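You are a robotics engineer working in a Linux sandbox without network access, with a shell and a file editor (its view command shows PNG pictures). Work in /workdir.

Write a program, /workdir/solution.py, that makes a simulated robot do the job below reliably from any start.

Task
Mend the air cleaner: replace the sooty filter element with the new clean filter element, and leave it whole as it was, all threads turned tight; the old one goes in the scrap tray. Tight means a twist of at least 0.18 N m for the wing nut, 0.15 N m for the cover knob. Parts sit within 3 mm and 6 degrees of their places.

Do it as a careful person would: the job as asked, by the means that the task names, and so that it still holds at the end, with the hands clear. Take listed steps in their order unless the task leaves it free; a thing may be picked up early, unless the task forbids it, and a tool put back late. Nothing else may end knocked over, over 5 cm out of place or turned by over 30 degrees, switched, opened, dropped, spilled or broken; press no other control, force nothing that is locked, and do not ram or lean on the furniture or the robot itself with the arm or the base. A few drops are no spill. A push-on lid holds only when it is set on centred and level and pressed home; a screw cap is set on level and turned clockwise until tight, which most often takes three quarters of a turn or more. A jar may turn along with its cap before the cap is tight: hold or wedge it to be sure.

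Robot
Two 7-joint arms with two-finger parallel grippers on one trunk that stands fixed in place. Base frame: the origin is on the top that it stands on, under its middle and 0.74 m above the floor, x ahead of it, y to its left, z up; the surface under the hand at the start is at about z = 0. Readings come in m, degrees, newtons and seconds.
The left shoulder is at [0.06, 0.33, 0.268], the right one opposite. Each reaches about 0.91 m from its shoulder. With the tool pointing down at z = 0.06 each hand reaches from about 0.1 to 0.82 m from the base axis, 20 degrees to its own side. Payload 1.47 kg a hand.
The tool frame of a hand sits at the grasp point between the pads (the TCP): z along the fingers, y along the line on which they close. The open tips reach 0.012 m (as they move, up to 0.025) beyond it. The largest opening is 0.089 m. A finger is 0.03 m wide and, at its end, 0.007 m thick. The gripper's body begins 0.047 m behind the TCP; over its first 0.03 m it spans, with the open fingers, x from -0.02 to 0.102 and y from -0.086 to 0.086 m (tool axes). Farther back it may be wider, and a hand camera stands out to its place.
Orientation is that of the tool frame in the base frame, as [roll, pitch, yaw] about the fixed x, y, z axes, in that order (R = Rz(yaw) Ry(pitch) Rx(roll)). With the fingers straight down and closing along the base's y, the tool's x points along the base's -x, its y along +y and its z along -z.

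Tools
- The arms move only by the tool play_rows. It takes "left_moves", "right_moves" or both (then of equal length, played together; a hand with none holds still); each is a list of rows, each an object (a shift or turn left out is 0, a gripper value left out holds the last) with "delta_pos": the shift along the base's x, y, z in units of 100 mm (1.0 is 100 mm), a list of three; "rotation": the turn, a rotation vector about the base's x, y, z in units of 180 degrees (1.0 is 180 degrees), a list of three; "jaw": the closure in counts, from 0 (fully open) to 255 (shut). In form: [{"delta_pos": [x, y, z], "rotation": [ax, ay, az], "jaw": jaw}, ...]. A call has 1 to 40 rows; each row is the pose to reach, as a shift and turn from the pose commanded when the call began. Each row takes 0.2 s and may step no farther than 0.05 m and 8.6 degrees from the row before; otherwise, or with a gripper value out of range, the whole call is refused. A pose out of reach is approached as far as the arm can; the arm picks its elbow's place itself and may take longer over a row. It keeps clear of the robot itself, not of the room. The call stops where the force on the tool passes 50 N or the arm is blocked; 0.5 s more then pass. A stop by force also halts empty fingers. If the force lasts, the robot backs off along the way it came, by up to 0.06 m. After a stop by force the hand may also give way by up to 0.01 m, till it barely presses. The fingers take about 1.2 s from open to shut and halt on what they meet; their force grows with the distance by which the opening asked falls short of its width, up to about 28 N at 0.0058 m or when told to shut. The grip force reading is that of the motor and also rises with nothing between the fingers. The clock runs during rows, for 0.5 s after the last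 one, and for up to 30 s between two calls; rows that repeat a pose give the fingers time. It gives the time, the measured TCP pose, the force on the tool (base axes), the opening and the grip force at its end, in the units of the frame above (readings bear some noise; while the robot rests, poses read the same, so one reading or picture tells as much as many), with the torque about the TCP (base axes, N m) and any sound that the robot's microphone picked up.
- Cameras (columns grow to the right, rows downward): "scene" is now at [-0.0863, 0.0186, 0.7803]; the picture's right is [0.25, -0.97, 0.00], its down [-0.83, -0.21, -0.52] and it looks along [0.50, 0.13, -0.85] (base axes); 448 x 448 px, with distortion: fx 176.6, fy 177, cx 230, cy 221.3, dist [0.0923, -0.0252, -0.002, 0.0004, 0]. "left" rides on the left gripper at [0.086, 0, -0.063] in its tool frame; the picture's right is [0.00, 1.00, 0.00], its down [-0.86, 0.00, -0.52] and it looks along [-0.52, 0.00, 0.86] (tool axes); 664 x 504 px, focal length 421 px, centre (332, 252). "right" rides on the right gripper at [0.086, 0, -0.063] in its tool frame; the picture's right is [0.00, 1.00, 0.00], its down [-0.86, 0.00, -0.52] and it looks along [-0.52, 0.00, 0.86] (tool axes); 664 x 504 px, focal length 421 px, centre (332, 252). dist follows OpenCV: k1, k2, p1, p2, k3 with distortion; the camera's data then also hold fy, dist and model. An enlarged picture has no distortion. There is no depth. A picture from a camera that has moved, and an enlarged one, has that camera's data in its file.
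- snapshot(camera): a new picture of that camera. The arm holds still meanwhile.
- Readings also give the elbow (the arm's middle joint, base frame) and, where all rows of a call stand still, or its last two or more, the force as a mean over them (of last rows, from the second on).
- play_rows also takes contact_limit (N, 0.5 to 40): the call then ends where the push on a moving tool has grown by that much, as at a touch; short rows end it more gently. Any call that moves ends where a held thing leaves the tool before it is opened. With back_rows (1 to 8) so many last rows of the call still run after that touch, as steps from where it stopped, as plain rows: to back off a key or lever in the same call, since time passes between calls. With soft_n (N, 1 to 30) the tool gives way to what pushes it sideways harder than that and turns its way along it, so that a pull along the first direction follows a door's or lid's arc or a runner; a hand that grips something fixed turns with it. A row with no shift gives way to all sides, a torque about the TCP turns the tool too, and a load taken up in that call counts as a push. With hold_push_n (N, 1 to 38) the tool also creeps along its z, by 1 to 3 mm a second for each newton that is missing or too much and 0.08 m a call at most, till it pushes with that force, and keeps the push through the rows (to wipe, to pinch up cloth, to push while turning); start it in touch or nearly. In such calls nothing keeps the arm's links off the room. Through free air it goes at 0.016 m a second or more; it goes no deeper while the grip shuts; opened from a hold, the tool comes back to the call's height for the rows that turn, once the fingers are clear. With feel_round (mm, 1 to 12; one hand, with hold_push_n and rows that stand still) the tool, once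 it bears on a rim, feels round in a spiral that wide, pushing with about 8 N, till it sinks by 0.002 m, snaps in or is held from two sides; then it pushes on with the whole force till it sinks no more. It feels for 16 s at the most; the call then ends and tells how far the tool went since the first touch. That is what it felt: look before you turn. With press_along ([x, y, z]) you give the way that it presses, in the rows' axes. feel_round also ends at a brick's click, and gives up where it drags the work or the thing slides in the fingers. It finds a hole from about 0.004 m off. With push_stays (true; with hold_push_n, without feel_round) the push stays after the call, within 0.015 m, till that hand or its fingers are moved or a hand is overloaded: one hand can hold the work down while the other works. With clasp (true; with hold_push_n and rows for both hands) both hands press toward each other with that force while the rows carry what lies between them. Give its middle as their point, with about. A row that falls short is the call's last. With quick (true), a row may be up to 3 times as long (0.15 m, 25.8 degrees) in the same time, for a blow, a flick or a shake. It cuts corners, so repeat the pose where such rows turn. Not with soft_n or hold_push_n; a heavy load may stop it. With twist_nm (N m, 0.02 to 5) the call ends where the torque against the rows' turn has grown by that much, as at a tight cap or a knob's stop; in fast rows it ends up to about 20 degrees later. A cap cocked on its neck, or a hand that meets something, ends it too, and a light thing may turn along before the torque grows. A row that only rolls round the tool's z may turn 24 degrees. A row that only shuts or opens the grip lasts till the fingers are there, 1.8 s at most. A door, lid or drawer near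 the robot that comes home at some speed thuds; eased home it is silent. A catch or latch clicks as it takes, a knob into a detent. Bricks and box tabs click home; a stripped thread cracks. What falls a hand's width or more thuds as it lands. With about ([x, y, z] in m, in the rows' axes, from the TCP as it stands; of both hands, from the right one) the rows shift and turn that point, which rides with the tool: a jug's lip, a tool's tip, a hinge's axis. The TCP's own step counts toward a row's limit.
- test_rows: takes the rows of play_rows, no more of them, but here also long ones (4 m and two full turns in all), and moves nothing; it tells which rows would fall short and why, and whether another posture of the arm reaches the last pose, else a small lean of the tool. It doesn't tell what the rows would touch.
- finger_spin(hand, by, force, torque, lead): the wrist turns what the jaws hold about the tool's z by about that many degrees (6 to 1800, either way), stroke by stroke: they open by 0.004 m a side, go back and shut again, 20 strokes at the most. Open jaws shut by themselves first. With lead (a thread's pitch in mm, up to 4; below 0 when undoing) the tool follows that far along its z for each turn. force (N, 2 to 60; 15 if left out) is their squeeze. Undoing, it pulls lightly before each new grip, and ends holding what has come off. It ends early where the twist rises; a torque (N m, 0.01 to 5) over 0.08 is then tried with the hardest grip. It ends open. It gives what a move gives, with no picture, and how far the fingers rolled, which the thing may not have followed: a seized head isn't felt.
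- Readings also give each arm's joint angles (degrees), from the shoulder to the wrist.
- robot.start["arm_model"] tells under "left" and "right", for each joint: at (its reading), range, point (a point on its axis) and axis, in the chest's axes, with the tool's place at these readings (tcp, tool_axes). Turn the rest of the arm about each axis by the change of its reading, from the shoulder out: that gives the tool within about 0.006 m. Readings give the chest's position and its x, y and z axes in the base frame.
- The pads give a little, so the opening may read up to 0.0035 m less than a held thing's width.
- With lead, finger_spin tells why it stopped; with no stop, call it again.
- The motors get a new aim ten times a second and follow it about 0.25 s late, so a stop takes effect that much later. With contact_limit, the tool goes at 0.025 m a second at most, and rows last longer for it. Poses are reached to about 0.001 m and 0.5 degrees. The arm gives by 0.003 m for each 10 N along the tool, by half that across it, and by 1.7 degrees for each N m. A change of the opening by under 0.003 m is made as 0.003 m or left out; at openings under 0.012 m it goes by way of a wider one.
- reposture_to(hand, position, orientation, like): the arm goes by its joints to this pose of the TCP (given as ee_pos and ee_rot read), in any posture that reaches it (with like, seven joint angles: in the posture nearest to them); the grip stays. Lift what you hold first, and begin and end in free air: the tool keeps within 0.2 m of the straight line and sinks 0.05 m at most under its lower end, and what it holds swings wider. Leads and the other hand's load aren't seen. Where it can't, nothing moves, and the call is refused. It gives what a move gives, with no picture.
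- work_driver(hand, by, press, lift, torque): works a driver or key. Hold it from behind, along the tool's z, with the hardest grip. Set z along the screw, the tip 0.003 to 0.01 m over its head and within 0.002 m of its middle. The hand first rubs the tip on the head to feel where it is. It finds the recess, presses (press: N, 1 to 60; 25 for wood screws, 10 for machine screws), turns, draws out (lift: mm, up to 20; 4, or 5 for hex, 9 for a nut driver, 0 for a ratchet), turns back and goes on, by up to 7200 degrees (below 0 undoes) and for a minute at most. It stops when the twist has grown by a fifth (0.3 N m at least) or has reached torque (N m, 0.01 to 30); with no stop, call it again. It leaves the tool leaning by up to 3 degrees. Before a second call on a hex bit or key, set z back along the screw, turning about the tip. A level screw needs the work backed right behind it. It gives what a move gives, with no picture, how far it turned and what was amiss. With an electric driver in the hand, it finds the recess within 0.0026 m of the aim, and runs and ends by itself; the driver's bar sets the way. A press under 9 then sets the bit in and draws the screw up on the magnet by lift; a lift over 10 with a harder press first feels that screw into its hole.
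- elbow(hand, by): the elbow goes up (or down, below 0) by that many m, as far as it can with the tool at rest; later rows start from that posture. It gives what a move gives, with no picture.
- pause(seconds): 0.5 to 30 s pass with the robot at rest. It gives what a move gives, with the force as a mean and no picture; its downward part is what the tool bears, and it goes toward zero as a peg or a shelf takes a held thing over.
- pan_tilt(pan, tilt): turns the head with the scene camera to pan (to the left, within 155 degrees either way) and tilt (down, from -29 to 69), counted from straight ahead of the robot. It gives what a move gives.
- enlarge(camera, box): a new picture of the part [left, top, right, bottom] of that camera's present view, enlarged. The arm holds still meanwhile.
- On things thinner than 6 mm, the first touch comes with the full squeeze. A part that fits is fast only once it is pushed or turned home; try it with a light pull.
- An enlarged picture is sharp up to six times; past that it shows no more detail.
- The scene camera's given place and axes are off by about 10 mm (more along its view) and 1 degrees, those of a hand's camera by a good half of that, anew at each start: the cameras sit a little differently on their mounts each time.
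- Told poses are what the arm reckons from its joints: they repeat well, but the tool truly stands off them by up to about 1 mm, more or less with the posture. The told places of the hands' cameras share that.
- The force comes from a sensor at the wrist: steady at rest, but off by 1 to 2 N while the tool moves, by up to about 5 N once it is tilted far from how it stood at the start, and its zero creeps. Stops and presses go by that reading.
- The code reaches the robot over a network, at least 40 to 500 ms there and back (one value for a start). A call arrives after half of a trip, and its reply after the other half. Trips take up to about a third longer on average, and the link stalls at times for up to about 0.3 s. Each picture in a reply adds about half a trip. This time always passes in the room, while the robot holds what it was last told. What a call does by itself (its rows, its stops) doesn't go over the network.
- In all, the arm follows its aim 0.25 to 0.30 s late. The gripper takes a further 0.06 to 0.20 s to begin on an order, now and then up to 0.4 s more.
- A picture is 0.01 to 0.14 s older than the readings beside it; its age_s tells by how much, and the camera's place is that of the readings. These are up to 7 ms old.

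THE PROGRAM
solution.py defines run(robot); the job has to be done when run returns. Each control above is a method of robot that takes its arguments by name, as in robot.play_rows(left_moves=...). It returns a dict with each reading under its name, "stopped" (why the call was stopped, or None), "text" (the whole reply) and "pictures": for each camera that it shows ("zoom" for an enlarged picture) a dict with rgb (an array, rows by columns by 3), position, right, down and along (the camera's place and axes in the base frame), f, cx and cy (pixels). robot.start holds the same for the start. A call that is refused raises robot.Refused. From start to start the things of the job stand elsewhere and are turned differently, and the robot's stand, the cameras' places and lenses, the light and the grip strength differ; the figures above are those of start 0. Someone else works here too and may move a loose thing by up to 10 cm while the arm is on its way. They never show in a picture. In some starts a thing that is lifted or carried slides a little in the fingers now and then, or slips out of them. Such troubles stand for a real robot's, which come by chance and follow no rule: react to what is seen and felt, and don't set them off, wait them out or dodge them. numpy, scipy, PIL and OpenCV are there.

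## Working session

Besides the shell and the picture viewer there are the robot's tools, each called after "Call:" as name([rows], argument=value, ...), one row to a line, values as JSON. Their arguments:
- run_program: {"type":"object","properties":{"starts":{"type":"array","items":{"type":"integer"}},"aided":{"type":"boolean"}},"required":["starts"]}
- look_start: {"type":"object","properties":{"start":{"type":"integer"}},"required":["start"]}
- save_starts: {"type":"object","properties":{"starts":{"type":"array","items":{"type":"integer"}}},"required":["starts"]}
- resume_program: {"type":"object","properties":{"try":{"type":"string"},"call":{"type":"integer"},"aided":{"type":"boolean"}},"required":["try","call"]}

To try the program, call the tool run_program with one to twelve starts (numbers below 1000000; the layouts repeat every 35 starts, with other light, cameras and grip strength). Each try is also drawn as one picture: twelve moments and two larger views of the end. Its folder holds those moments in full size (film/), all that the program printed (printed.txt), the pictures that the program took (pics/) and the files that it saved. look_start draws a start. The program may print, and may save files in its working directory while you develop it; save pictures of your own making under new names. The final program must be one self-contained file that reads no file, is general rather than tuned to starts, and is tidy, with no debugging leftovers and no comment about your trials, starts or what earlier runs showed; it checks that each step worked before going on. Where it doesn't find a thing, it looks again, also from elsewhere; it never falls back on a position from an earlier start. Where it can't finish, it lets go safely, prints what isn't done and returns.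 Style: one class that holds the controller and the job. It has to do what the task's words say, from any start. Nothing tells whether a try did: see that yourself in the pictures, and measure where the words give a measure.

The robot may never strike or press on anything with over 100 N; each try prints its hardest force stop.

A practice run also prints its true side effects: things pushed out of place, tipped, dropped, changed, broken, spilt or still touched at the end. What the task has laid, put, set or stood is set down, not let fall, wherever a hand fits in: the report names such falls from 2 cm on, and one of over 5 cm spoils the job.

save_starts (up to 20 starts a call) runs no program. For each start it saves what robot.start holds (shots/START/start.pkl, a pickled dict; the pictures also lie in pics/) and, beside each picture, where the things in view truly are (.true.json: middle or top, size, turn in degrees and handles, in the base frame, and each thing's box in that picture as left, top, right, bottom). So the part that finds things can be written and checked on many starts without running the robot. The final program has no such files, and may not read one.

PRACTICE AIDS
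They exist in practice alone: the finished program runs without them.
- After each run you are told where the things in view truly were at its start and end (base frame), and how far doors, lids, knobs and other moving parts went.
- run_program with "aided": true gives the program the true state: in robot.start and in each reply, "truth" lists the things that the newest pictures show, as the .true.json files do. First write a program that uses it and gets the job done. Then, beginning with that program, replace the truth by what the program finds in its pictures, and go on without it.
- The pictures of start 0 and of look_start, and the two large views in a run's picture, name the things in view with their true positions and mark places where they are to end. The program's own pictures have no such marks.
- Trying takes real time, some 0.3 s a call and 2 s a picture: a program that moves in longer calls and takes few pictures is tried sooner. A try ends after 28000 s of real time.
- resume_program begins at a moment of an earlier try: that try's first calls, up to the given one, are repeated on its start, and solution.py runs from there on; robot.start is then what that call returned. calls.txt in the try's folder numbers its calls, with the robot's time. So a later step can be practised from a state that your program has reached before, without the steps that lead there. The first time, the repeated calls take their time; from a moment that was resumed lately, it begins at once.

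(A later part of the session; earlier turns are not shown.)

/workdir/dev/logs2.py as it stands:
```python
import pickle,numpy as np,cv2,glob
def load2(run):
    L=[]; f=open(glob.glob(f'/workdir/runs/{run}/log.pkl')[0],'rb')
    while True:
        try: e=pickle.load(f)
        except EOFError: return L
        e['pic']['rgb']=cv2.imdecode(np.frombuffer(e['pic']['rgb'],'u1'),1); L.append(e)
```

```bash
cd /workdir; sed -n 520,600p runs/038_start165/out.txt | grep -v "^.*measure sleeve.*merit 0.[0-3]" | cut -c1-250
```

```text
[438 1244 2175]    test every row is in reach
[439 1248 2179]    play r 7  [ -0.1003  -0.5702   0.1287 -45.    ] w 0.0585 0.0 F [-0.8  0.1  0.8] Tz -0.01 q [-59 -59 -63 156 -54  72 -36] 
[439 1248 2179] approach right 2 -> 0 22.9s
[440 1249 2180]    play r 1  [ -0.1003  -0.5703   0.1287 -45.    ] w 0.0753 0.1 F [-0.9  0.   0.6] Tz -0.01 q [-59 -59 -63 156 -54  72 -36] 
[442 1251 2184]    look 47 right [ -0.1003  -0.5702   0.1287 -45.       0.2     -0.1   ]
[442 1251 2186] measure sleeve shift [ 0.   0.2  0.5 -0.   0.   0. ] merit 0.96 err [ 1.1  0.3  0.5 -0. ]  1.6s
[442 1251 2186] LINE UP right sleeve (array([ -0.1  ,  -0.57 ,   0.049, -45.012,   0.   ,  -0.   ]), 'span 0.0560 price 0.0 after 0')
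[443 1254 2189]    play r 1  [ -0.1001  -0.5695   0.1297 -45.    ] w 0.0753 0.1 F [-0.8  0.7  1. ] Tz 0.0 q [-59 -59 -63 156 -53  72 -36] 
[444 1256 2191]    play r 1  [ -0.1001  -0.5688   0.0948 -45.    ] w 0.0753 0.1 F [-0.9  0.   0.9] Tz 0.0 q [-58 -56 -70 158 -59  66 -35] 
[445 1258 2195]    play r 9 {'contact_limit': 6} [ -0.1     -0.5693   0.0496 -45.    ] w 0.0753 0.0 F [-0.7  0.   0.8] Tz 0.0 q [-53 -52 -82 160 -67  57 -32] 
[446 1261 2198]    play r 1  [ -0.1003  -0.5693   0.0497 -45.    ] w 0.0519 2.4 F [-1.1  0.3  2. ] Tz 0.0 q [-53 -52 -82 160 -67  58 -32] stopped in row 1 (right hand): the held thing left the tool; the commanded pose is now the measured one
[447 1264 2202]    play r 8  [ -0.1001  -0.5695   0.1287 -44.9   ] w 0.0507 0.1 F [-0.7  0.   0.6] Tz 0.0 q [-60 -58 -62 156 -53  71 -37] 
[450 1268 2207]    play r 1  [ -0.1001  -0.5695   0.1285 -44.9   ] w 0.0718 0.0 F [-0.8  0.2  0.7] Tz -0.01 q [-60 -58 -63 156 -53  71 -37] 
[451 1270 2208]    play r 5  [ -0.1001  -0.5692   0.1894 -44.9   ] w 0.0718 0.0 F [-0.8  0.1  0.5] Tz 0.0 q [-60 -61 -53 151 -45  80 -38] 
[452 1271 2209]    play r 1  [ -0.1002  -0.5692   0.1891 -44.9   ] w 0.0718 0.0 F [-0.7  0.1  0.6] Tz -0.01 q [-60 -61 -53 151 -45  80 -38] 
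[452 1271 2209] FIND sleeve
[453 1273 2212]    play r 2  [ -0.1     -0.5696   0.2606 -44.9   ] w 0.0718 0.1 F [-1.2  0.2  0.6] Tz 0.0 q [-59 -60 -44 141 -37  90 -40] 
[454 1275 2213]    play r 2  [ -0.0846  -0.5956   0.2601 -60.1   ] w 0.0718 0.1 F [-1.3  0.4  0.5] Tz 0.0 q [-58 -53 -44 140 -34  85 -24] 
[454 1275 2213] approach right 48 -> 40 3.9s
[456 1276 2216]    look 48 right [ -0.0848  -0.5957   0.2601 -60.      -0.2     -0.1   ]
[456 1276 2217] search sleeve 1 [ -0.0973  -0.5623   0.     132.    ] 0.71 err [-2.3  1.7  0.  -3. ]  0.6s
[457 1280 2221]    play r 2  [ -0.0823  -0.5878   0.2604 -59.9   ] w 0.0718 0.0 F [-0.9  0.   0.6] Tz 0.0 q [-59 -55 -43 141 -34  86 -24] 
[458 1282 2223]    play r 3  [ -0.0824  -0.5882   0.1629 -59.9   ] w 0.0718 0.1 F [-0.8  0.1  0.5] Tz 0.0 q [-60 -52 -54 153 -43  70 -23] 
[458 1282 2223] approach right 48 -> 40 5.8s
[460 1284 2226]    look 49 right [ -0.0824  -0.5882   0.1629 -59.9      0.       0.1   ]
[461 1290 2233]    play r 16  [ -0.1276  -0.562    0.1626 179.9   ] w 0.0718 0.1 F [-1.   0.3  0.6] Tz 0.0 q [-88 -38 -40 154 -27  60  73] 
[461 1290 2233] approach right 48 -> 24 7.3s
[463 1292 2236]    look 50 right [ -0.1275  -0.562    0.1627 180.       0.2      0.1   ]
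[463 1292 2237] measure sleeve shift [-3.  -0.8  0.3  2.7  0.   0. ] merit 0.97 err [ 0.3 -0.1  0.3 -0.3]  0.6s
[463 1292 2238] measure sleeve shift [-3.   0.8 -0.2 -2.7  0.   0. ] merit 0.51 err [ 0.3 -0.1 41.2 -0.3]  0.6s
[463 1292 2241] measure sleeve shift [-0.1  0.3  0.2 -0.2  0.  -0.1] merit 0.97 err [ 0.3 -0.1  0.2 -0.3]  1.0s
[463 1292 2244] measure sleeve shift [ 0.6 -0.8  0.2 -0.1  0.   1.8] merit 0.52 err [ 0.7  0.2 41.2 -0.3]  0.8s
[463 1292 2251] measure sleeve shift [-0.   0.4 -0.1  0.6 -0.3  0.7] merit 0.97 err [ 0.3 -0.1  0.3 -0.2]  0.9s
[463 1292 2253] measure sleeve shift [ 0.1 -0.3  0.7 -0.4 -0.6 -0.2] merit 0.51 err [ 0.7  0.3 41.2 -0.1]  1.6s
[463 1292 2270] measure sleeve shift [ 0.1 -0.1 -0.   0.1 -0.2 -0.1] merit 0.97 err [ 0.3 -0.1  0.3 -0.2]  2.6s
[463 1292 2273] measure sleeve shift [ 0.1 -0.1 -0.   0.1 -0.2 -0.1] merit 0.97 err [ 0.3 -0.1  0.3 -0.2]  0.9s
[463 1292 2274] MADE OUT sleeve [-0.0947 -0.5641  0.0208] yaw 135 tilt 0 merit 0.97 TRUE [-0.095, -0.564, 0.021] yaw -45.0 tilt 0
[463 1292 2274] FOUND sleeve  [ -0.095  -0.564   0.    134.695   0.      0.   ]
[464 1327 2296]    play r 18  [ -0.0944  -0.5644   0.1628 -45.2   ] w 0.0718 0.1 F [-1.1  0.   0.7] Tz 0.0 q [-62 -60 -55 155 -47  76 -38] 
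[465 1328 2297]    play r 1  [ -0.0945  -0.5647   0.1293 -45.4   ] w 0.0718 0.0 F [-1.   0.3  0.7] Tz 0.01 q [-62 -58 -60 158 -51  70 -37] 
[465 1328 2297] approach right 2 -> 1 22.8s
[466 1330 2299]    play r 1  [ -0.0946  -0.5647   0.1296 -45.4   ] w 0.0749 0.1 F [-1.   0.2  0.8] Tz 0.0 q [-62 -58 -60 158 -51  70 -37] 
[468 1331 2302]    look 51 right [ -0.0946  -0.5647   0.1296 -45.4     -0.1     -0.3   ]
[468 1331 2302] measure sleeve shift [-0.2  0.1  0.4  0.1  0.   0. ] merit 0.95 err [ 0.3 -0.3  0.6 -0.2]  0.6s
[468 1331 2302] LINE UP right sleeve (array([ -0.095,  -0.564,   0.049, -45.229,   0.   ,  -0.   ]), 'span 0.0560 price 4.0 after 0')
[469 1334 2304]    play r 1  [ -0.0947  -0.5647   0.1296 -45.4   ] w 0.0749 0.0 F [-1.   0.3  0.9] Tz 0.0 q [-62 -57 -60 158 -51  70 -37] 
[470 1335 2306]    play r 1  [ -0.0941  -0.5634   0.0946 -45.4   ] w 0.0749 0.1 F [-0.8  0.2  0.6] Tz -0.01 q [-60 -55 -68 160 -57  64 -35] 
[471 1338 2309]    play r 9 {'contact_limit': 6} [ -0.0949  -0.564    0.0561 -45.4   ] w 0.0749 0.0 F [-1.1  0.4  1.7] Tz -0.01 q [-56 -50 -77 161 -64  56 -33] stopped in row 9 (right hand): the force on the tool changed by as much as was asked; the 
[472 1339 2311]    play r 1  [ -0.0949  -0.5641   0.0564 -45.4   ] w 0.0749 0.0 F [-0.6  0.4  2.2] Tz 0.0 q [-56 -50 -77 161 -64  56 -33] 
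[473 1341 2313]    play r 5  [ -0.0948  -0.5633   0.116  -45.4   ] w 0.0749 0.0 F [-0.9  0.1  0.6] Tz -0.01 q [-62 -56 -63 159 -53  67 -37] 
[474 1342 2314]    play r 1  [ -0.0949  -0.5646   0.1288 -45.4   ] w 0.0749 0.0 F [-0.9  0.   0.5] Tz -0.01 q [-62 -57 -60 158 -51  70 -38] 
[474 1342 2314] TAKE right sleeve False
[475 1343 2316]    play r 2  [ -0.0949  -0.5645   0.1285 -45.4   ] w 0.0749 0.1 F [-0.9  0.   0.5] Tz -0.01 q [-62 -57 -60 158 -51  70 -38] 
[475 1343 2316] approach right 2 -> 1 1.5s
[476 1345 2317]    play r 1  [ -0.095   -0.5645   0.1286 -45.4   ] w 0.0749 0.0 F [-1.   0.   0.5] Tz -0.01 q [-62 -57 -60 158 -51  70 -38] 
[478 1346 2320]    look 52 right [ -0.0949  -0.5645   0.1286 -45.4      0.       0.2   ]
[478 1346 2323] FIND sleeve
[479 1355 2332]    play r 4  [ -0.094   -0.5642   0.2601 -45.4   ] w 0.0749 0.0 F [-1.3  0.   0.7] Tz -0.01 q [-61 -60 -42 143 -36  89 -40] 
[480 1357 2334]    play r 2  [ -0.0792  -0.5908   0.2603 -59.7   ] w 0.0749 0.1 F [-1.   0.2  0.5] Tz 0.0 q [-61 -52 -42 141 -32  84 -26] 
[480 1357 2334] approach right 48 -> 40 10.2s
[482 1358 2336]    look 53 right [ -0.0793  -0.5905   0.2602 -59.6      0.      -0.2   ]
[482 1358 2337] search sleeve 1 [ -0.1536  -0.5618   0.     132.    ] 0.72 err [ 3.4 -2.8  0.   1. ]  0.2s
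[483 1362 2339]    play r 2  [ -0.1373  -0.5876   0.2604 -60.1   ] w 0.0749 0.0 F [-0.9  0.3  0.6] Tz 0.01 q [-62 -51 -48 137 -36  84 -33] 
[484 1364 2341]    play r 3  [ -0.1377  -0.5873   0.1629 -60.1   ] w 0.0749 0.0 F [-0.9  0.2  0.7] Tz 0.02 q [-61 -50 -60 148 -45  69 -31] 
[484 1364 2341] approach right 48 -> 40 4.9s
[486 1366 2345]    look 54 right [ -0.1378  -0.5873   0.1629 -60.1     -0.1      0.    ]
[487 1368 2347]    play r 2  [ -0.1383  -0.5871   0.2427 -60.1   ] w 0.0749 0.1 F [-1.1 -0.1  0.2] Tz 0.0 q [-62 -52 -50 139 -38  82 -32] 
[488 1372 2350]    play r 16  [ -0.1843  -0.5614   0.2425 179.8   ] w 0.0749 0.1 F [-0.9  0.   0.7] Tz -0.01 q [-92 -35 -38 139 -22  71  63] 
[488 1372 2350] approach right 48 -> 25 5.7s
[490 1373 2353]    look 55 right [ -0.1841  -0.5615   0.2427 179.9      0.2      0.    ]
[490 1373 2354] measure sleeve shift [ 4.  -0.4  0.3 -1.1  0.   0. ] merit 0.97 err [ 1.   0.5  0.3 -0.1]  0.7s
[490 1373 2355] measure sleeve shift [ 4.   0.4 -0.1  1.1  0.   0. ] merit 0.48 err [ 1.   0.5 41.1 -0.1]  0.7s
[490 1373 2356] measure sleeve shift [ 0.1 -0.4  0.3  0.7  0.   0.1] merit 0.96 err [ 1.   0.5  0.3 -0.1]  0.4s
[490 1373 2358] measure sleeve shift [-0.3  0.1  0.  -0.4  0.  -2.1] merit 0.50 err [ 1.5  0.9 41.  -0. ]  0.4s
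```

```bash
cd /workdir; sed -n 500,575p runs/038_start161/out.txt | grep -v "^.*measure sleeve.*merit 0.[0-3]" | cut -c1-250; cat runs/038_start161/printed.txt | tail -20; ls runs/038_start161
```

```text
[404 1120 1952]    look 43 right [ 0.0498 -0.1697  0.2318 90.4    -0.3     0.2   ]
[404 1120 1952] measure cleaner shift [-0.   0.3 -0.2 -0.  -0.1  0. ] merit 0.78 err [ -40.  -319.6   -0.     1. ]  0.3s
[404 1120 1953] measure cleaner shift [ 0.1  0.1 -0.1  0.   0.   0. ] merit 0.77 err [ -40.  -319.6   -0.     1.1]  0.1s
[404 1120 1953] measure new element shift [ 0.2  0.2 -0.2  0.1 -0.1  0.2] merit 0.79 err [-0.1  0.5 -0.2  0.1]  0.3s
[404 1120 1953] FIT new element True
[405 1129 1966]    play r 4  [ 0.0497 -0.1701  0.3698 90.4   ] w 0.0584 0.0 F [ 0.1  0.  -0.5] Tz 0.01 q [132 -65 -14 136 -14 108  31] 
[406 1131 1968]    play r 2  [ 0.0497 -0.1701  0.3699 90.4   ] w 0.0584 0.0 F [ 0.1  0.  -0.4] Tz 0.01 q [132 -65 -14 136 -14 108  31] 
[407 1134 1972]    repo r 0  [ 0.2696 -0.3226  0.3743 90.1   ] w 0.0584 0.1 F [ 0.   0.2 -0.3] Tz 0.02 q [ 52 -59 -23 131 -19 105 -56] 
[408 1136 1976]    repo r 0  [ 0.0729 -0.5926  0.3691 88.9   ] w 0.0584 0.1 F [ 0.   0.1 -0.5] Tz 0.02 q [ -23  -56  -33  126  -27  104 -139] 
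[409 1140 1979]    play r 7  [ 0.0733 -0.593   0.1299 88.8   ] w 0.0584 0.0 F [ 0.1  0.  -0.5] Tz 0.03 q [ -29  -61  -58  161  -51   72 -135] 
[409 1140 1979] approach right 2 -> 0 25.9s
[410 1141 1981]    play r 1  [ 0.0733 -0.593   0.1299 88.9   ] w 0.0752 0.0 F [ 0.1  0.1 -0.6] Tz 0.03 q [ -29  -61  -58  161  -51   72 -135] 
[412 1143 1984]    look 44 right [ 0.0733 -0.593   0.1299 88.9     0.1     0.1   ]
[412 1143 1985] measure sleeve shift [-0.1 -0.   0.  -0.   0.   0. ] merit 0.96 err [-0.4  0.5  0.4 -0.2]  1.2s
[412 1143 1985] LINE UP right sleeve (array([ 0.074, -0.593,  0.049, 88.786,  0.   ,  0.   ]), 'span 0.0560 price 0.0 after 0')
[413 1145 1987]    play r 1  [ 0.0735 -0.5931  0.1288 88.9   ] w 0.0752 0.1 F [ 0.2  0.2 -0.6] Tz 0.01 q [ -29  -61  -58  161  -51   72 -135] 
[414 1146 1989]    play r 1  [ 0.073  -0.592   0.0935 88.8   ] w 0.0752 0.1 F [-0.4  0.1 -0.3] Tz 0.0 q [ -28  -57  -65  163  -57   66 -134] 
[415 1149 1991]    play r 9 {'contact_limit': 6} [ 0.0737 -0.5925  0.049  88.8   ] w 0.0752 0.0 F [-0.1  0.  -0.5] Tz 0.01 q [ -23  -51  -77  165  -66   56 -131] 
[416 1151 1993]    play r 1  [ 0.0737 -0.5924  0.049  88.8   ] w 0.0512 0.1 F [-0.1  0.  -0.5] Tz 0.02 q [ -23  -51  -77  165  -66   56 -131] 
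[419 1155 1998]    play r 1  [ 0.0737 -0.5924  0.0489 88.8   ] w 0.0752 0.0 F [-0.1  0.  -0.5] Tz 0.02 q [ -23  -51  -77  165  -66   56 -131] 
[420 1157 1999]    play r 5  [ 0.0734 -0.5922  0.1097 88.8   ] w 0.0752 0.0 F [ 0.1  0.  -0.4] Tz 0.02 q [ -29  -59  -61  162  -54   68 -135] 
[421 1158 2000]    play r 1  [ 0.0742 -0.592   0.129  88.8   ] w 0.0752 0.1 F [ 0.   0.1 -0.4] Tz 0.01 q [ -30  -60  -58  161  -50   71 -135] 
[421 1158 2000] TAKE right sleeve False
[421 1158 2001] approach right 2 -> 0 0.0s
[422 1159 2002]    play r 1  [ 0.0742 -0.592   0.1287 88.8   ] w 0.0752 0.0 F [ 0.   0.1 -0.4] Tz 0.01 q [ -30  -60  -58  161  -50   71 -135] 
[424 1161 2005]    look 45 right [ 0.0742 -0.592   0.1287 88.8    -0.2    -0.3   ]
[424 1161 2007] FIND sleeve
[425 1166 2013]    play r 4  [ 0.0738 -0.5924  0.2604 88.8   ] w 0.0752 0.1 F [-0.3  0.  -0.4] Tz 0.01 q [ -27  -62  -40  145  -34   91 -138] 
[426 1167 2014]    play r 2  [ 0.0726 -0.5633  0.2601 90.    ] w 0.0752 0.1 F [ 0.1  0.1 -0.4] Tz 0.01 q [ -30  -68  -35  149  -33   94 -137] 
[426 1167 2014] approach right 48 -> 12 7.6s
[428 1169 2017]    look 46 right [ 0.0733 -0.5629  0.2601 90.      0.2     0.5   ]
[428 1169 2018] search sleeve 1 [ 0.0573 -0.5285  0.     90.    ] 0.68 err [-0.7 -1.5  0.  -2. ]  0.7s
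[429 1175 2024]    play r 8  [ 0.0824 -0.5137  0.2605 29.7   ] w 0.0752 0.0 F [-0.1 -0.2  0. ] Tz 0.01 q [-49 -68 -20 155 -19  92 -87] 
[430 1176 2026]    play r 3  [ 0.0831 -0.513   0.1631 29.9   ] w 0.0752 0.1 F [ 0.3  0.3 -0.3] Tz 0.01 q [-54 -70 -28 171 -26  78 -88] 
[430 1176 2026] approach right 48 -> 4 7.9s
[432 1178 2029]    look 47 right [ 0.083  -0.513   0.1633 29.9    -0.1    -0.2   ]
[433 1184 2035]    play r 16  [  0.0578  -0.5582   0.163  -89.9   ] w 0.0752 0.1 F [ 0.2  0.1 -0.2] Tz 0.01 q [-82 -50  -8 167  -7  63   6] 
[433 1184 2035] approach right 48 -> 36 5.9s
[435 1185 2038]    look 48 right [  0.0577  -0.5583   0.1631 -89.9     -0.1      0.1   ]
[435 1185 2039] measure sleeve shift [ 2.2 -0.8  0.3  1.6  0.   0. ] merit 0.96 err [ 0.   0.7  0.3 -0.4]  0.9s
[435 1185 2040] measure sleeve shift [ 2.2  0.7 -0.2 -1.6  0.   0. ] merit 0.49 err [ 0.   0.7 41.2 -0.4]  0.7s
[435 1185 2041] measure sleeve shift [ 0.2  0.2  0.3 -0.   0.   0.1] merit 0.97 err [-0.   0.7  0.3 -0.4]  0.3s
[435 1185 2043] measure sleeve shift [ 0.2  1.   0.2 -1.   0.  -0.3] merit 0.49 err [-0.1  0.7 41.2 -0.4]  0.3s
[435 1185 2047] measure sleeve shift [-0.1  0.  -0.4  0.1 -0.   0.2] merit 0.97 err [-0.   0.7  0.3 -0.5]  0.6s
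[435 1185 2049] measure sleeve shift [-0.6 -0.1  0.8 -0.9  0.9  0.5] merit 0.50 err [-0.1  0.7 41.3 -0.4]  1.4s
[435 1185 2067] measure sleeve shift [ 0.1  0.1 -0.  -0.1 -0.2  0.1] merit 0.97 err [-0.   0.7  0.3 -0.5]  1.4s
[435 1185 2068] measure sleeve shift [ 0.1  0.1 -0.  -0.1 -0.2  0.1] merit 0.97 err [-0.   0.7  0.3 -0.5]  1.0s
[435 1185 2069] MADE OUT sleeve [ 0.058  -0.5263  0.0208] yaw 92 tilt 0 merit 0.96 TRUE [0.058, -0.527, 0.021] yaw 92.0 tilt 0
[435 1185 2069] FOUND sleeve  [ 0.058 -0.526  0.    91.588  0.     0.   ]
[436 1217 2108]    play r 6  [  0.0572  -0.5581   0.3697 -89.9   ] w 0.0752 0.1 F [-0.1  0.1 -0.5] Tz 0.02 q [-82 -48  -5 132  -4  96   5] 
[437 1218 2111]    play r 2  [  0.0573  -0.5583   0.3692 -89.9   ] w 0.0752 0.0 F [ 0.   0.3 -0.3] Tz 0.01 q [-82 -48  -5 132  -4  96   5] 
[438 1220 2113]    repo r 0  [  0.0578  -0.5259   0.37   -88.4   ] w 0.0752 0.1 F [ 0.1  0.  -0.4] Tz 0.01 q [-37 -63 -22 133 -21 108  34] 
[439 1220 2118]    test every row is in reach
[440 1223 2119]    play r 1  [  0.0594  -0.5298   0.3748 -87.4   ] w 0.0752 0.1 F [-0.1  0.  -0.3] Tz 0.01 q [-36 -62 -22 131 -21 108  33] 
[441 1224 2121]    play r 2  [  0.0586  -0.5316   0.3641 -89.7   ] w 0.0752 0.0 F [ 0.2  0.4 -0.5] Tz 0.02 q [-38 -63 -23 133 -21 106  35] 
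[442 1227 2124]    play r 6  [  0.0578  -0.5266   0.129  -88.6   ] w 0.0752 0.1 F [-0.1  0.  -0.3] Tz 0.01 q [-48 -74 -46 172 -44  79  35] 
[442 1227 2124] approach right 2 -> 1 55.3s
[443 1228 2125]    play r 1  [  0.0578  -0.5266   0.129  -88.6   ] w 0.0752 0.1 F [-0.1  0.  -0.3] Tz 0.01 q [-48 -74 -46 172 -44  79  35] 
[445 1230 2129]    look 49 right [  0.0578  -0.5266   0.129  -88.6      0.       0.2   ]
[445 1230 2130] measure sleeve shift [-0.4 -0.1  0.2 -0.   0.   0. ] merit 0.95 err [ 0.1  0.3  0.5 -0.4]  0.9s
[445 1230 2130] LINE UP right sleeve (array([  0.058,  -0.527,   0.049, -88.439,   0.   ,   0.   ]), 'span 0.0560 price 4.0 after 0')
[446 1232 2132]    play r 1  [  0.0578  -0.5264   0.13   -88.1   ] w 0.0752 0.1 F [ 0.1  0.1 -0.2] Tz 0.01 q [-48 -73 -45 172 -44  79  35] 
[447 1233 2134]    play r 1  [  0.0578  -0.5269   0.0951 -88.1   ] w 0.0752 0.0 F [ 0.1 -0.1 -0.3] Tz 0.02 q [-50 -69 -52 176 -51  72  35] 
[448 1236 2137]    play r 9 {'contact_limit': 6} [  0.0578  -0.5265   0.0501 -88.1   ] w 0.0752 0.1 F [ 0.   0.  -0.2] Tz 0.02 q [-49 -59 -64 178 -63  60  37] 
[449 1238 2141]    play r 1  [  0.0578  -0.5266   0.0506 -88.1   ] w 0.0516 1.5 F [ 0.2 -0.2  0.1] Tz 0.02 q [-49 -59 -64 178 -63  60  37] 
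[450 1241 2147]    play r 8  [  0.0578  -0.5268   0.1303 -88.1   ] w 0.0516 1.8 F [ 0.   0.2 -0.5] Tz 0.02 q [-48 -73 -45 172 -44  79  34] 
[450 1241 2147] TAKE right sleeve True
[451 1249 2165]    play r 7  [  0.0583  -0.5265   0.395  -88.1   ] w 0.0508 0.1 F [ 0.2 -0.2 -0.4] Tz 0.02 q [-37 -60 -21 127 -20 110  33] 
[454 1253 2170] SLIPPED in reposture_to
[455 1254 2171]    play r 1  [  0.0581  -0.5267   0.3947 -88.2   ] w 0.072 0.1 F [ 0.2  0.1 -0.5] Tz 0.01 q [-37 -60 -21 127 -20 110  33] 
calls.txt
film
film.png
log.pkl
out.txt
pics
printed.txt
solution.py
```

```bash
cd /workdir; grep -n "TAKE\|FIT\|SET DOWN\|FIND" runs/038_start165/out.txt | tail -12; python3 - <<'E'
import re
L=open('/workdir/runs/038_start165/out.txt').read().split('\n')
i=[k for k,l in enumerate(L) if 'TAKE right knob True' in l][-1]
for l in L[i:i+75]: print(l[:230])
E
```

```text
686:[550 1558 2645] FIT plate True
701:[562 1587 2678] TAKE right nut True
763:[618 1734 2901] FIT nut True
776:[628 1756 2923] TAKE right cover True
795:[642 1782 2965] FIT cover True
808:[652 1801 2988] TAKE right knob True
829:[670 1848 3054] FIT knob False
850:[688 1891 3107] FIT knob False
857:[693 1910 3140] SET DOWN knob tilt 0 [  0.18   -0.08    0.029 163.813  -4.546   0.073]
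865:[700 1924 3156] SET DOWN -> True
880:[712 1943 3177] TAKE right knob True
932:[759 2068 3371] FIT knob True
[712 1943 3177] TAKE right knob True
[713 1943 3179]    test every row is in reach
[714 1946 3181]    play r 4  [  0.1786  -0.0799   0.2399 105.1   ] w 0.0308 28.3 F [-0.8  0.   1.2] Tz 0.0 q [121 -57 -42 147 -34  84  -6] 
[715 1948 3185]    play r 8  [  0.0498  -0.1708   0.2394 164.9   ] w 0.0308 27.7 F [-0.7  0.4  1.1] Tz 0.01 q [138 -80 -24 160 -24  98 -36] 
[715 1948 3185] approach right 24 -> 13 7.9s
[717 1950 3190]    look 74 right [  0.0499  -0.1707   0.2396 164.8     -0.1      0.    ]
[717 1950 3190] measure knob shift [-1.   0.3 -0.9 -0.1  0.5  0. ] merit 0.74 err [ 0.9 -0.3 -0.8 -0.3]  0.5s
[717 1950 3190] measure cleaner shift [-0.   0.   0.3 -0.   0.   0. ] merit 0.90 err [-1.4 -0.3 -0.  -0. ]  0.1s
[718 1953 3193]    play r 1  [  0.048   -0.1695   0.2393 164.8   ] w 0.0308 28.2 F [-0.7  0.   1.2] Tz -0.01 q [138 -80 -24 160 -24  98 -36] 
[719 1954 3194]    play r 1  [  0.0482  -0.1694   0.2156 164.8   ] w 0.0308 27.8 F [-0.9 -0.3  1. ] Tz 0.01 q [136 -82 -26 164 -26  96 -36] 
[720 1956 3197]    play r 3 {'contact_limit': 4} [  0.0481  -0.1695   0.2061 164.8   ] w 0.0308 27.7 F [-0.7  0.   1.3] Tz 0.0 q [135 -83 -28 166 -27  95 -36] 
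[721 1957 3199]    play r 6 {'contact_limit': 3} [  0.048   -0.1697   0.2017 164.8   ] w 0.0308 27.7 F [-1.  -0.3  1.9] Tz 0.0 q [135 -83 -28 166 -28  94 -36] stopped in row 4 (right hand): the force on the tool changed by as much
[722 1963 3209]    play r 25  [  0.0499  -0.1702   0.1989 -14.9   ] w 0.0308 27.9 F [-4.3  3.1 -3.7] Tz 0.03 q [ 80 -74  10 168  10  85  97] 
[723 1964 3211]    play r 1  [  0.0499  -0.1702   0.1989 -14.9   ] w 0.0308 27.7 F [ -5.1   6.7 -10.5] Tz 0.01 q [ 80 -74  11 168  10  85  97] 
[724 1966 3213]    play r 1  [  0.0499  -0.1701   0.1989 -14.9   ] w 0.0308 28.0 F [-4.5  3.5 -4.2] Tz 0.01 q [ 80 -73  11 168  10  85  97] 
[725 1971 3219]    play r 11  [  0.0496  -0.1702   0.196  164.8   ] w 0.0304 28.2 F [-4.4 -0.7  2. ] Tz 0.03 q [133 -82 -28 167 -27  94 -38] 
[726 1973 3223]    play r 8 {'twist_nm': 0.12} [  0.0501  -0.1703   0.1953 -15.2   ] w 0.0304 27.7 F [-1.7 -3.1  1.4] Tz 0.02 q [ 80 -74  11 169  10  85  97] 
[727 1978 3228]    play r 11  [  0.05    -0.1702   0.1952 165.2   ] w 0.0304 28.1 F [-1.6 -2.4  2.2] Tz 0.0 q [133 -82 -28 167 -28  94 -38] 
[728 1980 3231]    play r 8 {'twist_nm': 0.12} [  0.0498  -0.1702   0.1944 -15.2   ] w 0.0304 27.7 F [-3.1 -4.2  3. ] Tz 0.0 q [ 80 -75  10 170  10  85  97] 
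[729 1986 3237]    play r 11  [  0.0497  -0.1701   0.1953 165.1   ] w 0.0304 28.0 F [-2.  -2.2  1.8] Tz -0.01 q [133 -82 -28 168 -28  94 -38] 
[730 1988 3241]    play r 8 {'twist_nm': 0.12} [  0.0498  -0.1701   0.1946 -15.1   ] w 0.0304 28.0 F [-4.8 -6.1  2.5] Tz 0.02 q [ 80 -74  11 169  10  85  97] 
[731 1993 3247]    play r 11  [  0.05    -0.1703   0.1956 165.1   ] w 0.0304 28.2 F [ 0.2 -1.3  3.9] Tz 0.0 q [133 -82 -28 167 -27  94 -38] 
[732 1995 3251]    play r 8 {'twist_nm': 0.12} [  0.0497  -0.1703   0.1949 -15.1   ] w 0.0304 28.4 F [-2.8 -4.5  3.4] Tz 0.03 q [ 80 -74  10 169  10  85  97] 
[733 2000 3255]    play r 11  [  0.0503  -0.1703   0.1953 165.2   ] w 0.0304 28.1 F [-1.2 -1.1  1.8] Tz 0.0 q [133 -82 -28 168 -28  94 -38] 
[734 2004 3261]    play r 8 {'twist_nm': 0.12} [  0.0496  -0.17     0.1947 -15.1   ] w 0.0304 27.7 F [-4.2 -5.3  2.4] Tz 0.01 q [ 80 -74  11 169  10  85  97] 
[735 2009 3266]    play r 11  [  0.05    -0.1702   0.1951 165.1   ] w 0.0304 28.1 F [-1.3 -2.9  2.1] Tz 0.02 q [133 -82 -28 167 -27  93 -38] 
[736 2012 3272]    play r 8 {'twist_nm': 0.12} [  0.0497  -0.1704   0.1947 -15.6   ] w 0.0304 27.5 F [-3.9 -2.3  2.5] Tz 0.0 q [ 80 -74  11 169  11  85  97] 
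[737 2016 3278]    play r 11  [  0.0498  -0.1701   0.1956 165.1   ] w 0.0304 28.5 F [-1.4 -2.5  1.6] Tz 0.01 q [133 -82 -28 167 -27  94 -38] 
[738 2019 3285]    play r 8 {'twist_nm': 0.12} [  0.05    -0.1702   0.195  -15.3   ] w 0.0304 27.6 F [-0.7 -2.3  1.9] Tz 0.01 q [ 80 -74  11 169  10  85  97] 
[739 2023 3291]    play r 11  [  0.0502  -0.1702   0.1955 165.    ] w 0.0304 27.9 F [-1.7 -2.6  1.5] Tz 0.03 q [133 -82 -28 167 -27  94 -38] 
[740 2026 3298]    play r 8 {'twist_nm': 0.12} [  0.0498  -0.1702   0.1949 -15.2   ] w 0.0304 28.0 F [-4.  -2.   2.3] Tz 0.0 q [ 80 -74  10 169  10  85  97] 
[741 2030 3304]    play r 11  [  0.0501  -0.1702   0.1952 164.8   ] w 0.0304 27.5 F [-1.8 -2.4  1.8] Tz 0.02 q [133 -82 -28 167 -27  93 -38] 
[742 2033 3310]    play r 8 {'twist_nm': 0.12} [  0.0498  -0.1701   0.1945 -15.4   ] w 0.0304 27.7 F [-2.3 -5.5  3.1] Tz -0.02 q [ 80 -74  11 169  10  85  97] 
[743 2038 3317]    play r 11  [  0.0504  -0.1702   0.1955 165.2   ] w 0.0304 27.8 F [-1.3 -5.1  2.2] Tz 0.0 q [133 -82 -28 168 -27  94 -38] 
[744 2041 3324]    play r 8 {'twist_nm': 0.12} [  0.0494  -0.17     0.1948 -15.3   ] w 0.0304 27.8 F [-5.3 -2.6  1.7] Tz 0.03 q [ 80 -74  10 169  10  85  97] 
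[745 2046 3330]    play r 11  [  0.0502  -0.1701   0.1956 165.3   ] w 0.0304 27.6 F [-1.4 -3.2  2.5] Tz 0.01 q [133 -82 -28 167 -27  94 -38] 
[746 2048 3337]    play r 8 {'twist_nm': 0.12} [  0.0495  -0.1702   0.195  -15.1   ] w 0.0304 27.3 F [-3.2 -6.5  3.1] Tz 0.06 q [ 80 -74  11 169  10  85  97] 
[747 2053 3344]    play r 11  [  0.0499  -0.1703   0.1953 164.8   ] w 0.0304 27.9 F [-2.3 -0.9  1.1] Tz 0.06 q [133 -82 -28 168 -27  93 -38] 
[748 2055 3348]    play r 8 {'twist_nm': 0.12} [  0.0499  -0.1704   0.1952 143.4   ] w 0.0304 27.6 F [-0.8 -0.5  1.4] Tz -0.18 q [126 -79 -24 168 -24  90 -22] stopped in row 3 (right hand): the torque grew by the amount asked; the
[749 2056 3350]    play r 1  [  0.0499  -0.1704   0.1951 140.4   ] w 0.0304 27.7 F [0.8 0.2 1.1] Tz 0.09 q [125 -79 -23 168 -23  90 -20] 
[750 2057 3353]    play r 1  [  0.0499  -0.1705   0.1951 136.3   ] w 0.0304 27.6 F [-1.5 -1.2  1. ] Tz 0.24 q [124 -79 -22 168 -22  89 -17] 
[751 2058 3355]    play r 1  [  0.0499  -0.1705   0.195  132.5   ] w 0.0304 27.8 F [0.7 1.  1.1] Tz 0.18 q [123 -78 -22 168 -21  89 -14] 
[752 2059 3357]    play r 1  [  0.0499  -0.1705   0.1949 128.5   ] w 0.0304 27.7 F [0.3 0.3 1.3] Tz 0.26 q [122 -78 -21 168 -20  89 -11] 
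[753 2060 3359]    play r 1  [  0.0499  -0.1705   0.1949 124.6   ] w 0.0304 28.0 F [-1.3 -0.7  2.6] Tz 0.24 q [120 -78 -20 169 -20  88  -8] 
[754 2062 3362]    play r 1  [  0.0499  -0.1705   0.1948 120.5   ] w 0.0304 28.0 F [-1.9 -1.   1.9] Tz 0.4 q [119 -77 -19 169 -19  88  -5] 
[755 2063 3364]    play r 1  [  0.0499  -0.1705   0.1948 120.2   ] w 0.046 0.0 F [-1.1 -0.1  1. ] Tz 0.0 q [119 -77 -19 169 -19  88  -5] 
[756 2065 3366]    play r 5  [  0.0499  -0.1707   0.2554 120.2   ] w 0.046 0.1 F [-0.9 -0.2  1. ] Tz 0.0 q [122 -74 -16 158 -15  95  -4] 
[757 2066 3367]    play r 1  [  0.0499  -0.1707   0.2551 120.2   ] w 0.046 0.0 F [-0.9 -0.2  1. ] Tz 0.0 q [122 -74 -16 158 -15  95  -4] 
[759 2068 3370]    look 75 right [  0.0499  -0.1707   0.2551 120.2     -0.1      0.1   ]
[759 2068 3370] measure cleaner shift [ 0.  -0.2  0.1  0.  -0.1 -0. ] merit 0.91 err [-1.2 -0.3 -0.  -0. ]  0.3s
[759 2068 3371] measure cleaner shift [ 0.  -0.   0.1  0.   0.   0. ] merit 0.91 err [-1.2 -0.3 -0.  -0. ]  0.1s
[759 2068 3371] measure knob shift [ 0.1 -0.2  0.4 13.7  0.   0. ] merit 0.81 err [-0.3 -0.4  0.4 -0.4]  0.1s
[759 2068 3371] FIT knob True
[760 2071 3374]    play r 3  [  0.0493  -0.1706   0.3711 120.3   ] w 0.046 0.1 F [-1.1 -0.3  1.2] Tz -0.01 q [124 -63 -12 136 -11 107  -4] 
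[761 2072 3376]    play r 2  [  0.05    -0.1705   0.3702 120.2   ] w 0.046 0.2 F [-0.9 -0.1  1.2] Tz 0.0 q [124 -63 -12 136 -11 107  -4] 
[762 2076 3381]    repo r 0  [ 0.3226 -0.16    0.3696 34.5   ] w 0.046 0.0 F [-0.8  0.   1.1] Tz 0.07 q [-10 -22  52 110 -14 105  -6] 
[763 2080 3385]    repo r 0  [  0.3401  -0.64     0.4601 -25.2   ] w 0.046 0.0 F [-1.  0.  1.] Tz 0.0 q [-144   21  116   84  -20  105   -6] 
DONE
```

```bash
cd /workdir; cat dev/t34.py; cat dev/evi.py; cat dev/insp.py; cat dev/views.py
```

```text
import sys; sys.path[:0]=['/workdir','/workdir/dev']
from evi import *
quiet=sys.argv[1]=='q'
for i in (map(int,sys.argv[1+quiet:])):
    c=C[i]; j,V=setup(c); t=c['truth']; name=c['name']; place=j.frame(*c['place'])
    if t and t['centre'][2]>0.08: place=j.seat_of(name,0)
    m=j.measure
    def ml(*a):
        t0=time.time(); p,q=m(*a)
        if not quiet: print('   tilt %3.0f low %.4f'%(j.tilt_of(a[2]),j.lowest(name,a[2])),'->',j.apply(p,(0,0,S.PARTS[name]['size'][2]/2)).round(3),'tilt %3.0f low %.4f merit %.2f col %s %.1fs'%(j.tilt_of(p),j.lowest(name,p),q,j.coloured_like(name,V,p),time.time()-t0))
        return p,q
    j.measure=ml
    t0=time.time(); pose,merit=j.make_out(name,V,place); ce=j.apply(pose,(0,0,S.PARTS[name]['size'][2]/2))
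    there=t and np.linalg.norm(np.array(t['centre'][:2])-place[:2,3])<0.06
    right=there and np.linalg.norm(ce-t['centre'])<0.008 and abs(j.tilt_of(pose)-t['tilt'])<12
    verdict=('ok' if right else 'WRONG') if merit>=S.SURE else 'MISSED' if there else 'ok-none'
    print(i,verdict,name,ce.round(3),'tilt %.0f merit %.2f'%(j.tilt_of(pose),merit),'TRUE',t and (t['centre'],t['tilt']),'%.0fs'%(time.time()-t0),flush=True)
"""evi.py [idx...] : run make_out on the logged inspections"""
import sys,pickle,time; sys.path[:0]=['/workdir','/workdir/dev']
from t30 import *
C=pickle.load(open('/workdir/dev/insp.pkl','rb'))
def setup(c):
    j=job(c['run'],c['L'],c['ns'][-1]); name=c['name']
    j.things.pop(name,None); j.stack.pop(name,None); V=views(j,c['L'],c['ns'])
    return j,V
if __name__=='__main__':
    for i,c in enumerate(C):
        t=c['truth']
        print(i,c['run'],c['name'],c['ns'],c['place'],t and (t['centre'],t['yaw'],t['tilt']),c['line'][c['line'].index('yaw'):][:30])
"""collect the inspections of some runs into dev/insp.pkl"""
import sys,re,glob,pickle,os; sys.path[:0]=['/workdir','/workdir/dev']
from logs2 import load2
TRUE={'new element':'clean filter element','old element':'sooty filter element','sleeve':'foam sleeve','plate':'filter plate','nut':'wing nut','cover':'filter cover','knob':'cover knob'}
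out=pickle.load(open('/workdir/dev/insp.pkl','rb')) if os.path.exists('/workdir/dev/insp.pkl') else []
for pre in sys.argv[1:]:
  for d in sorted(glob.glob(f'/workdir/runs/{pre}_start*')):
    run=os.path.basename(d); L=load2(run); looks=[]; place=None
    if any(c['run']==run for c in out): continue
    for l in open(d+'/out.txt'):
        m=re.search(r'look (\d+)',l)
        if m: looks.append(int(m[1]))
        m=re.search(r'search ([a-z ]+) \d+ \[([^]]*)\]',l)
        if m: place=list(map(float,m[2].split()))
        m=re.search(r'MADE OUT ([a-z ]+) \[',l)
        if m:
            ns=looks[-2:]; t=[t for n in ns for t in (L[n]['truth'] or []) if t['name']==TRUE[m[1]]]
            out.append(dict(run=run,name=m[1],ns=ns,L={n:L[n] for n in ns},truth=t[-1] if t else None,place=place,line=l.strip()))
pickle.dump(out,open('/workdir/dev/insp.pkl','wb')); print(len(out))
for i,c in enumerate(out): print(i,c['run'],c['ns'],c['line'][c['line'].index('OUT')+4:][:140])
"""views.py RUN look... : sheet of logged looks"""
import sys; sys.path.insert(0,'/workdir/dev')
from logs2 import load2
from sheet import sheet
import cv2
ims=[]; cache={}
for a in sys.argv[1:]:
    if '_' in a: L=cache.setdefault(a,load2(a.replace('_','_start'))); continue
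    e=L[int(a)]; im=e['pic']['rgb'][...,::-1].copy(); cv2.putText(im,'%s call %d'%(a,e['n']),(5,22),0,0.7,(0,255,255),2); ims.append(im)
sheet(ims,'/workdir/pics/s.png',min(3,len(ims)),600)
```

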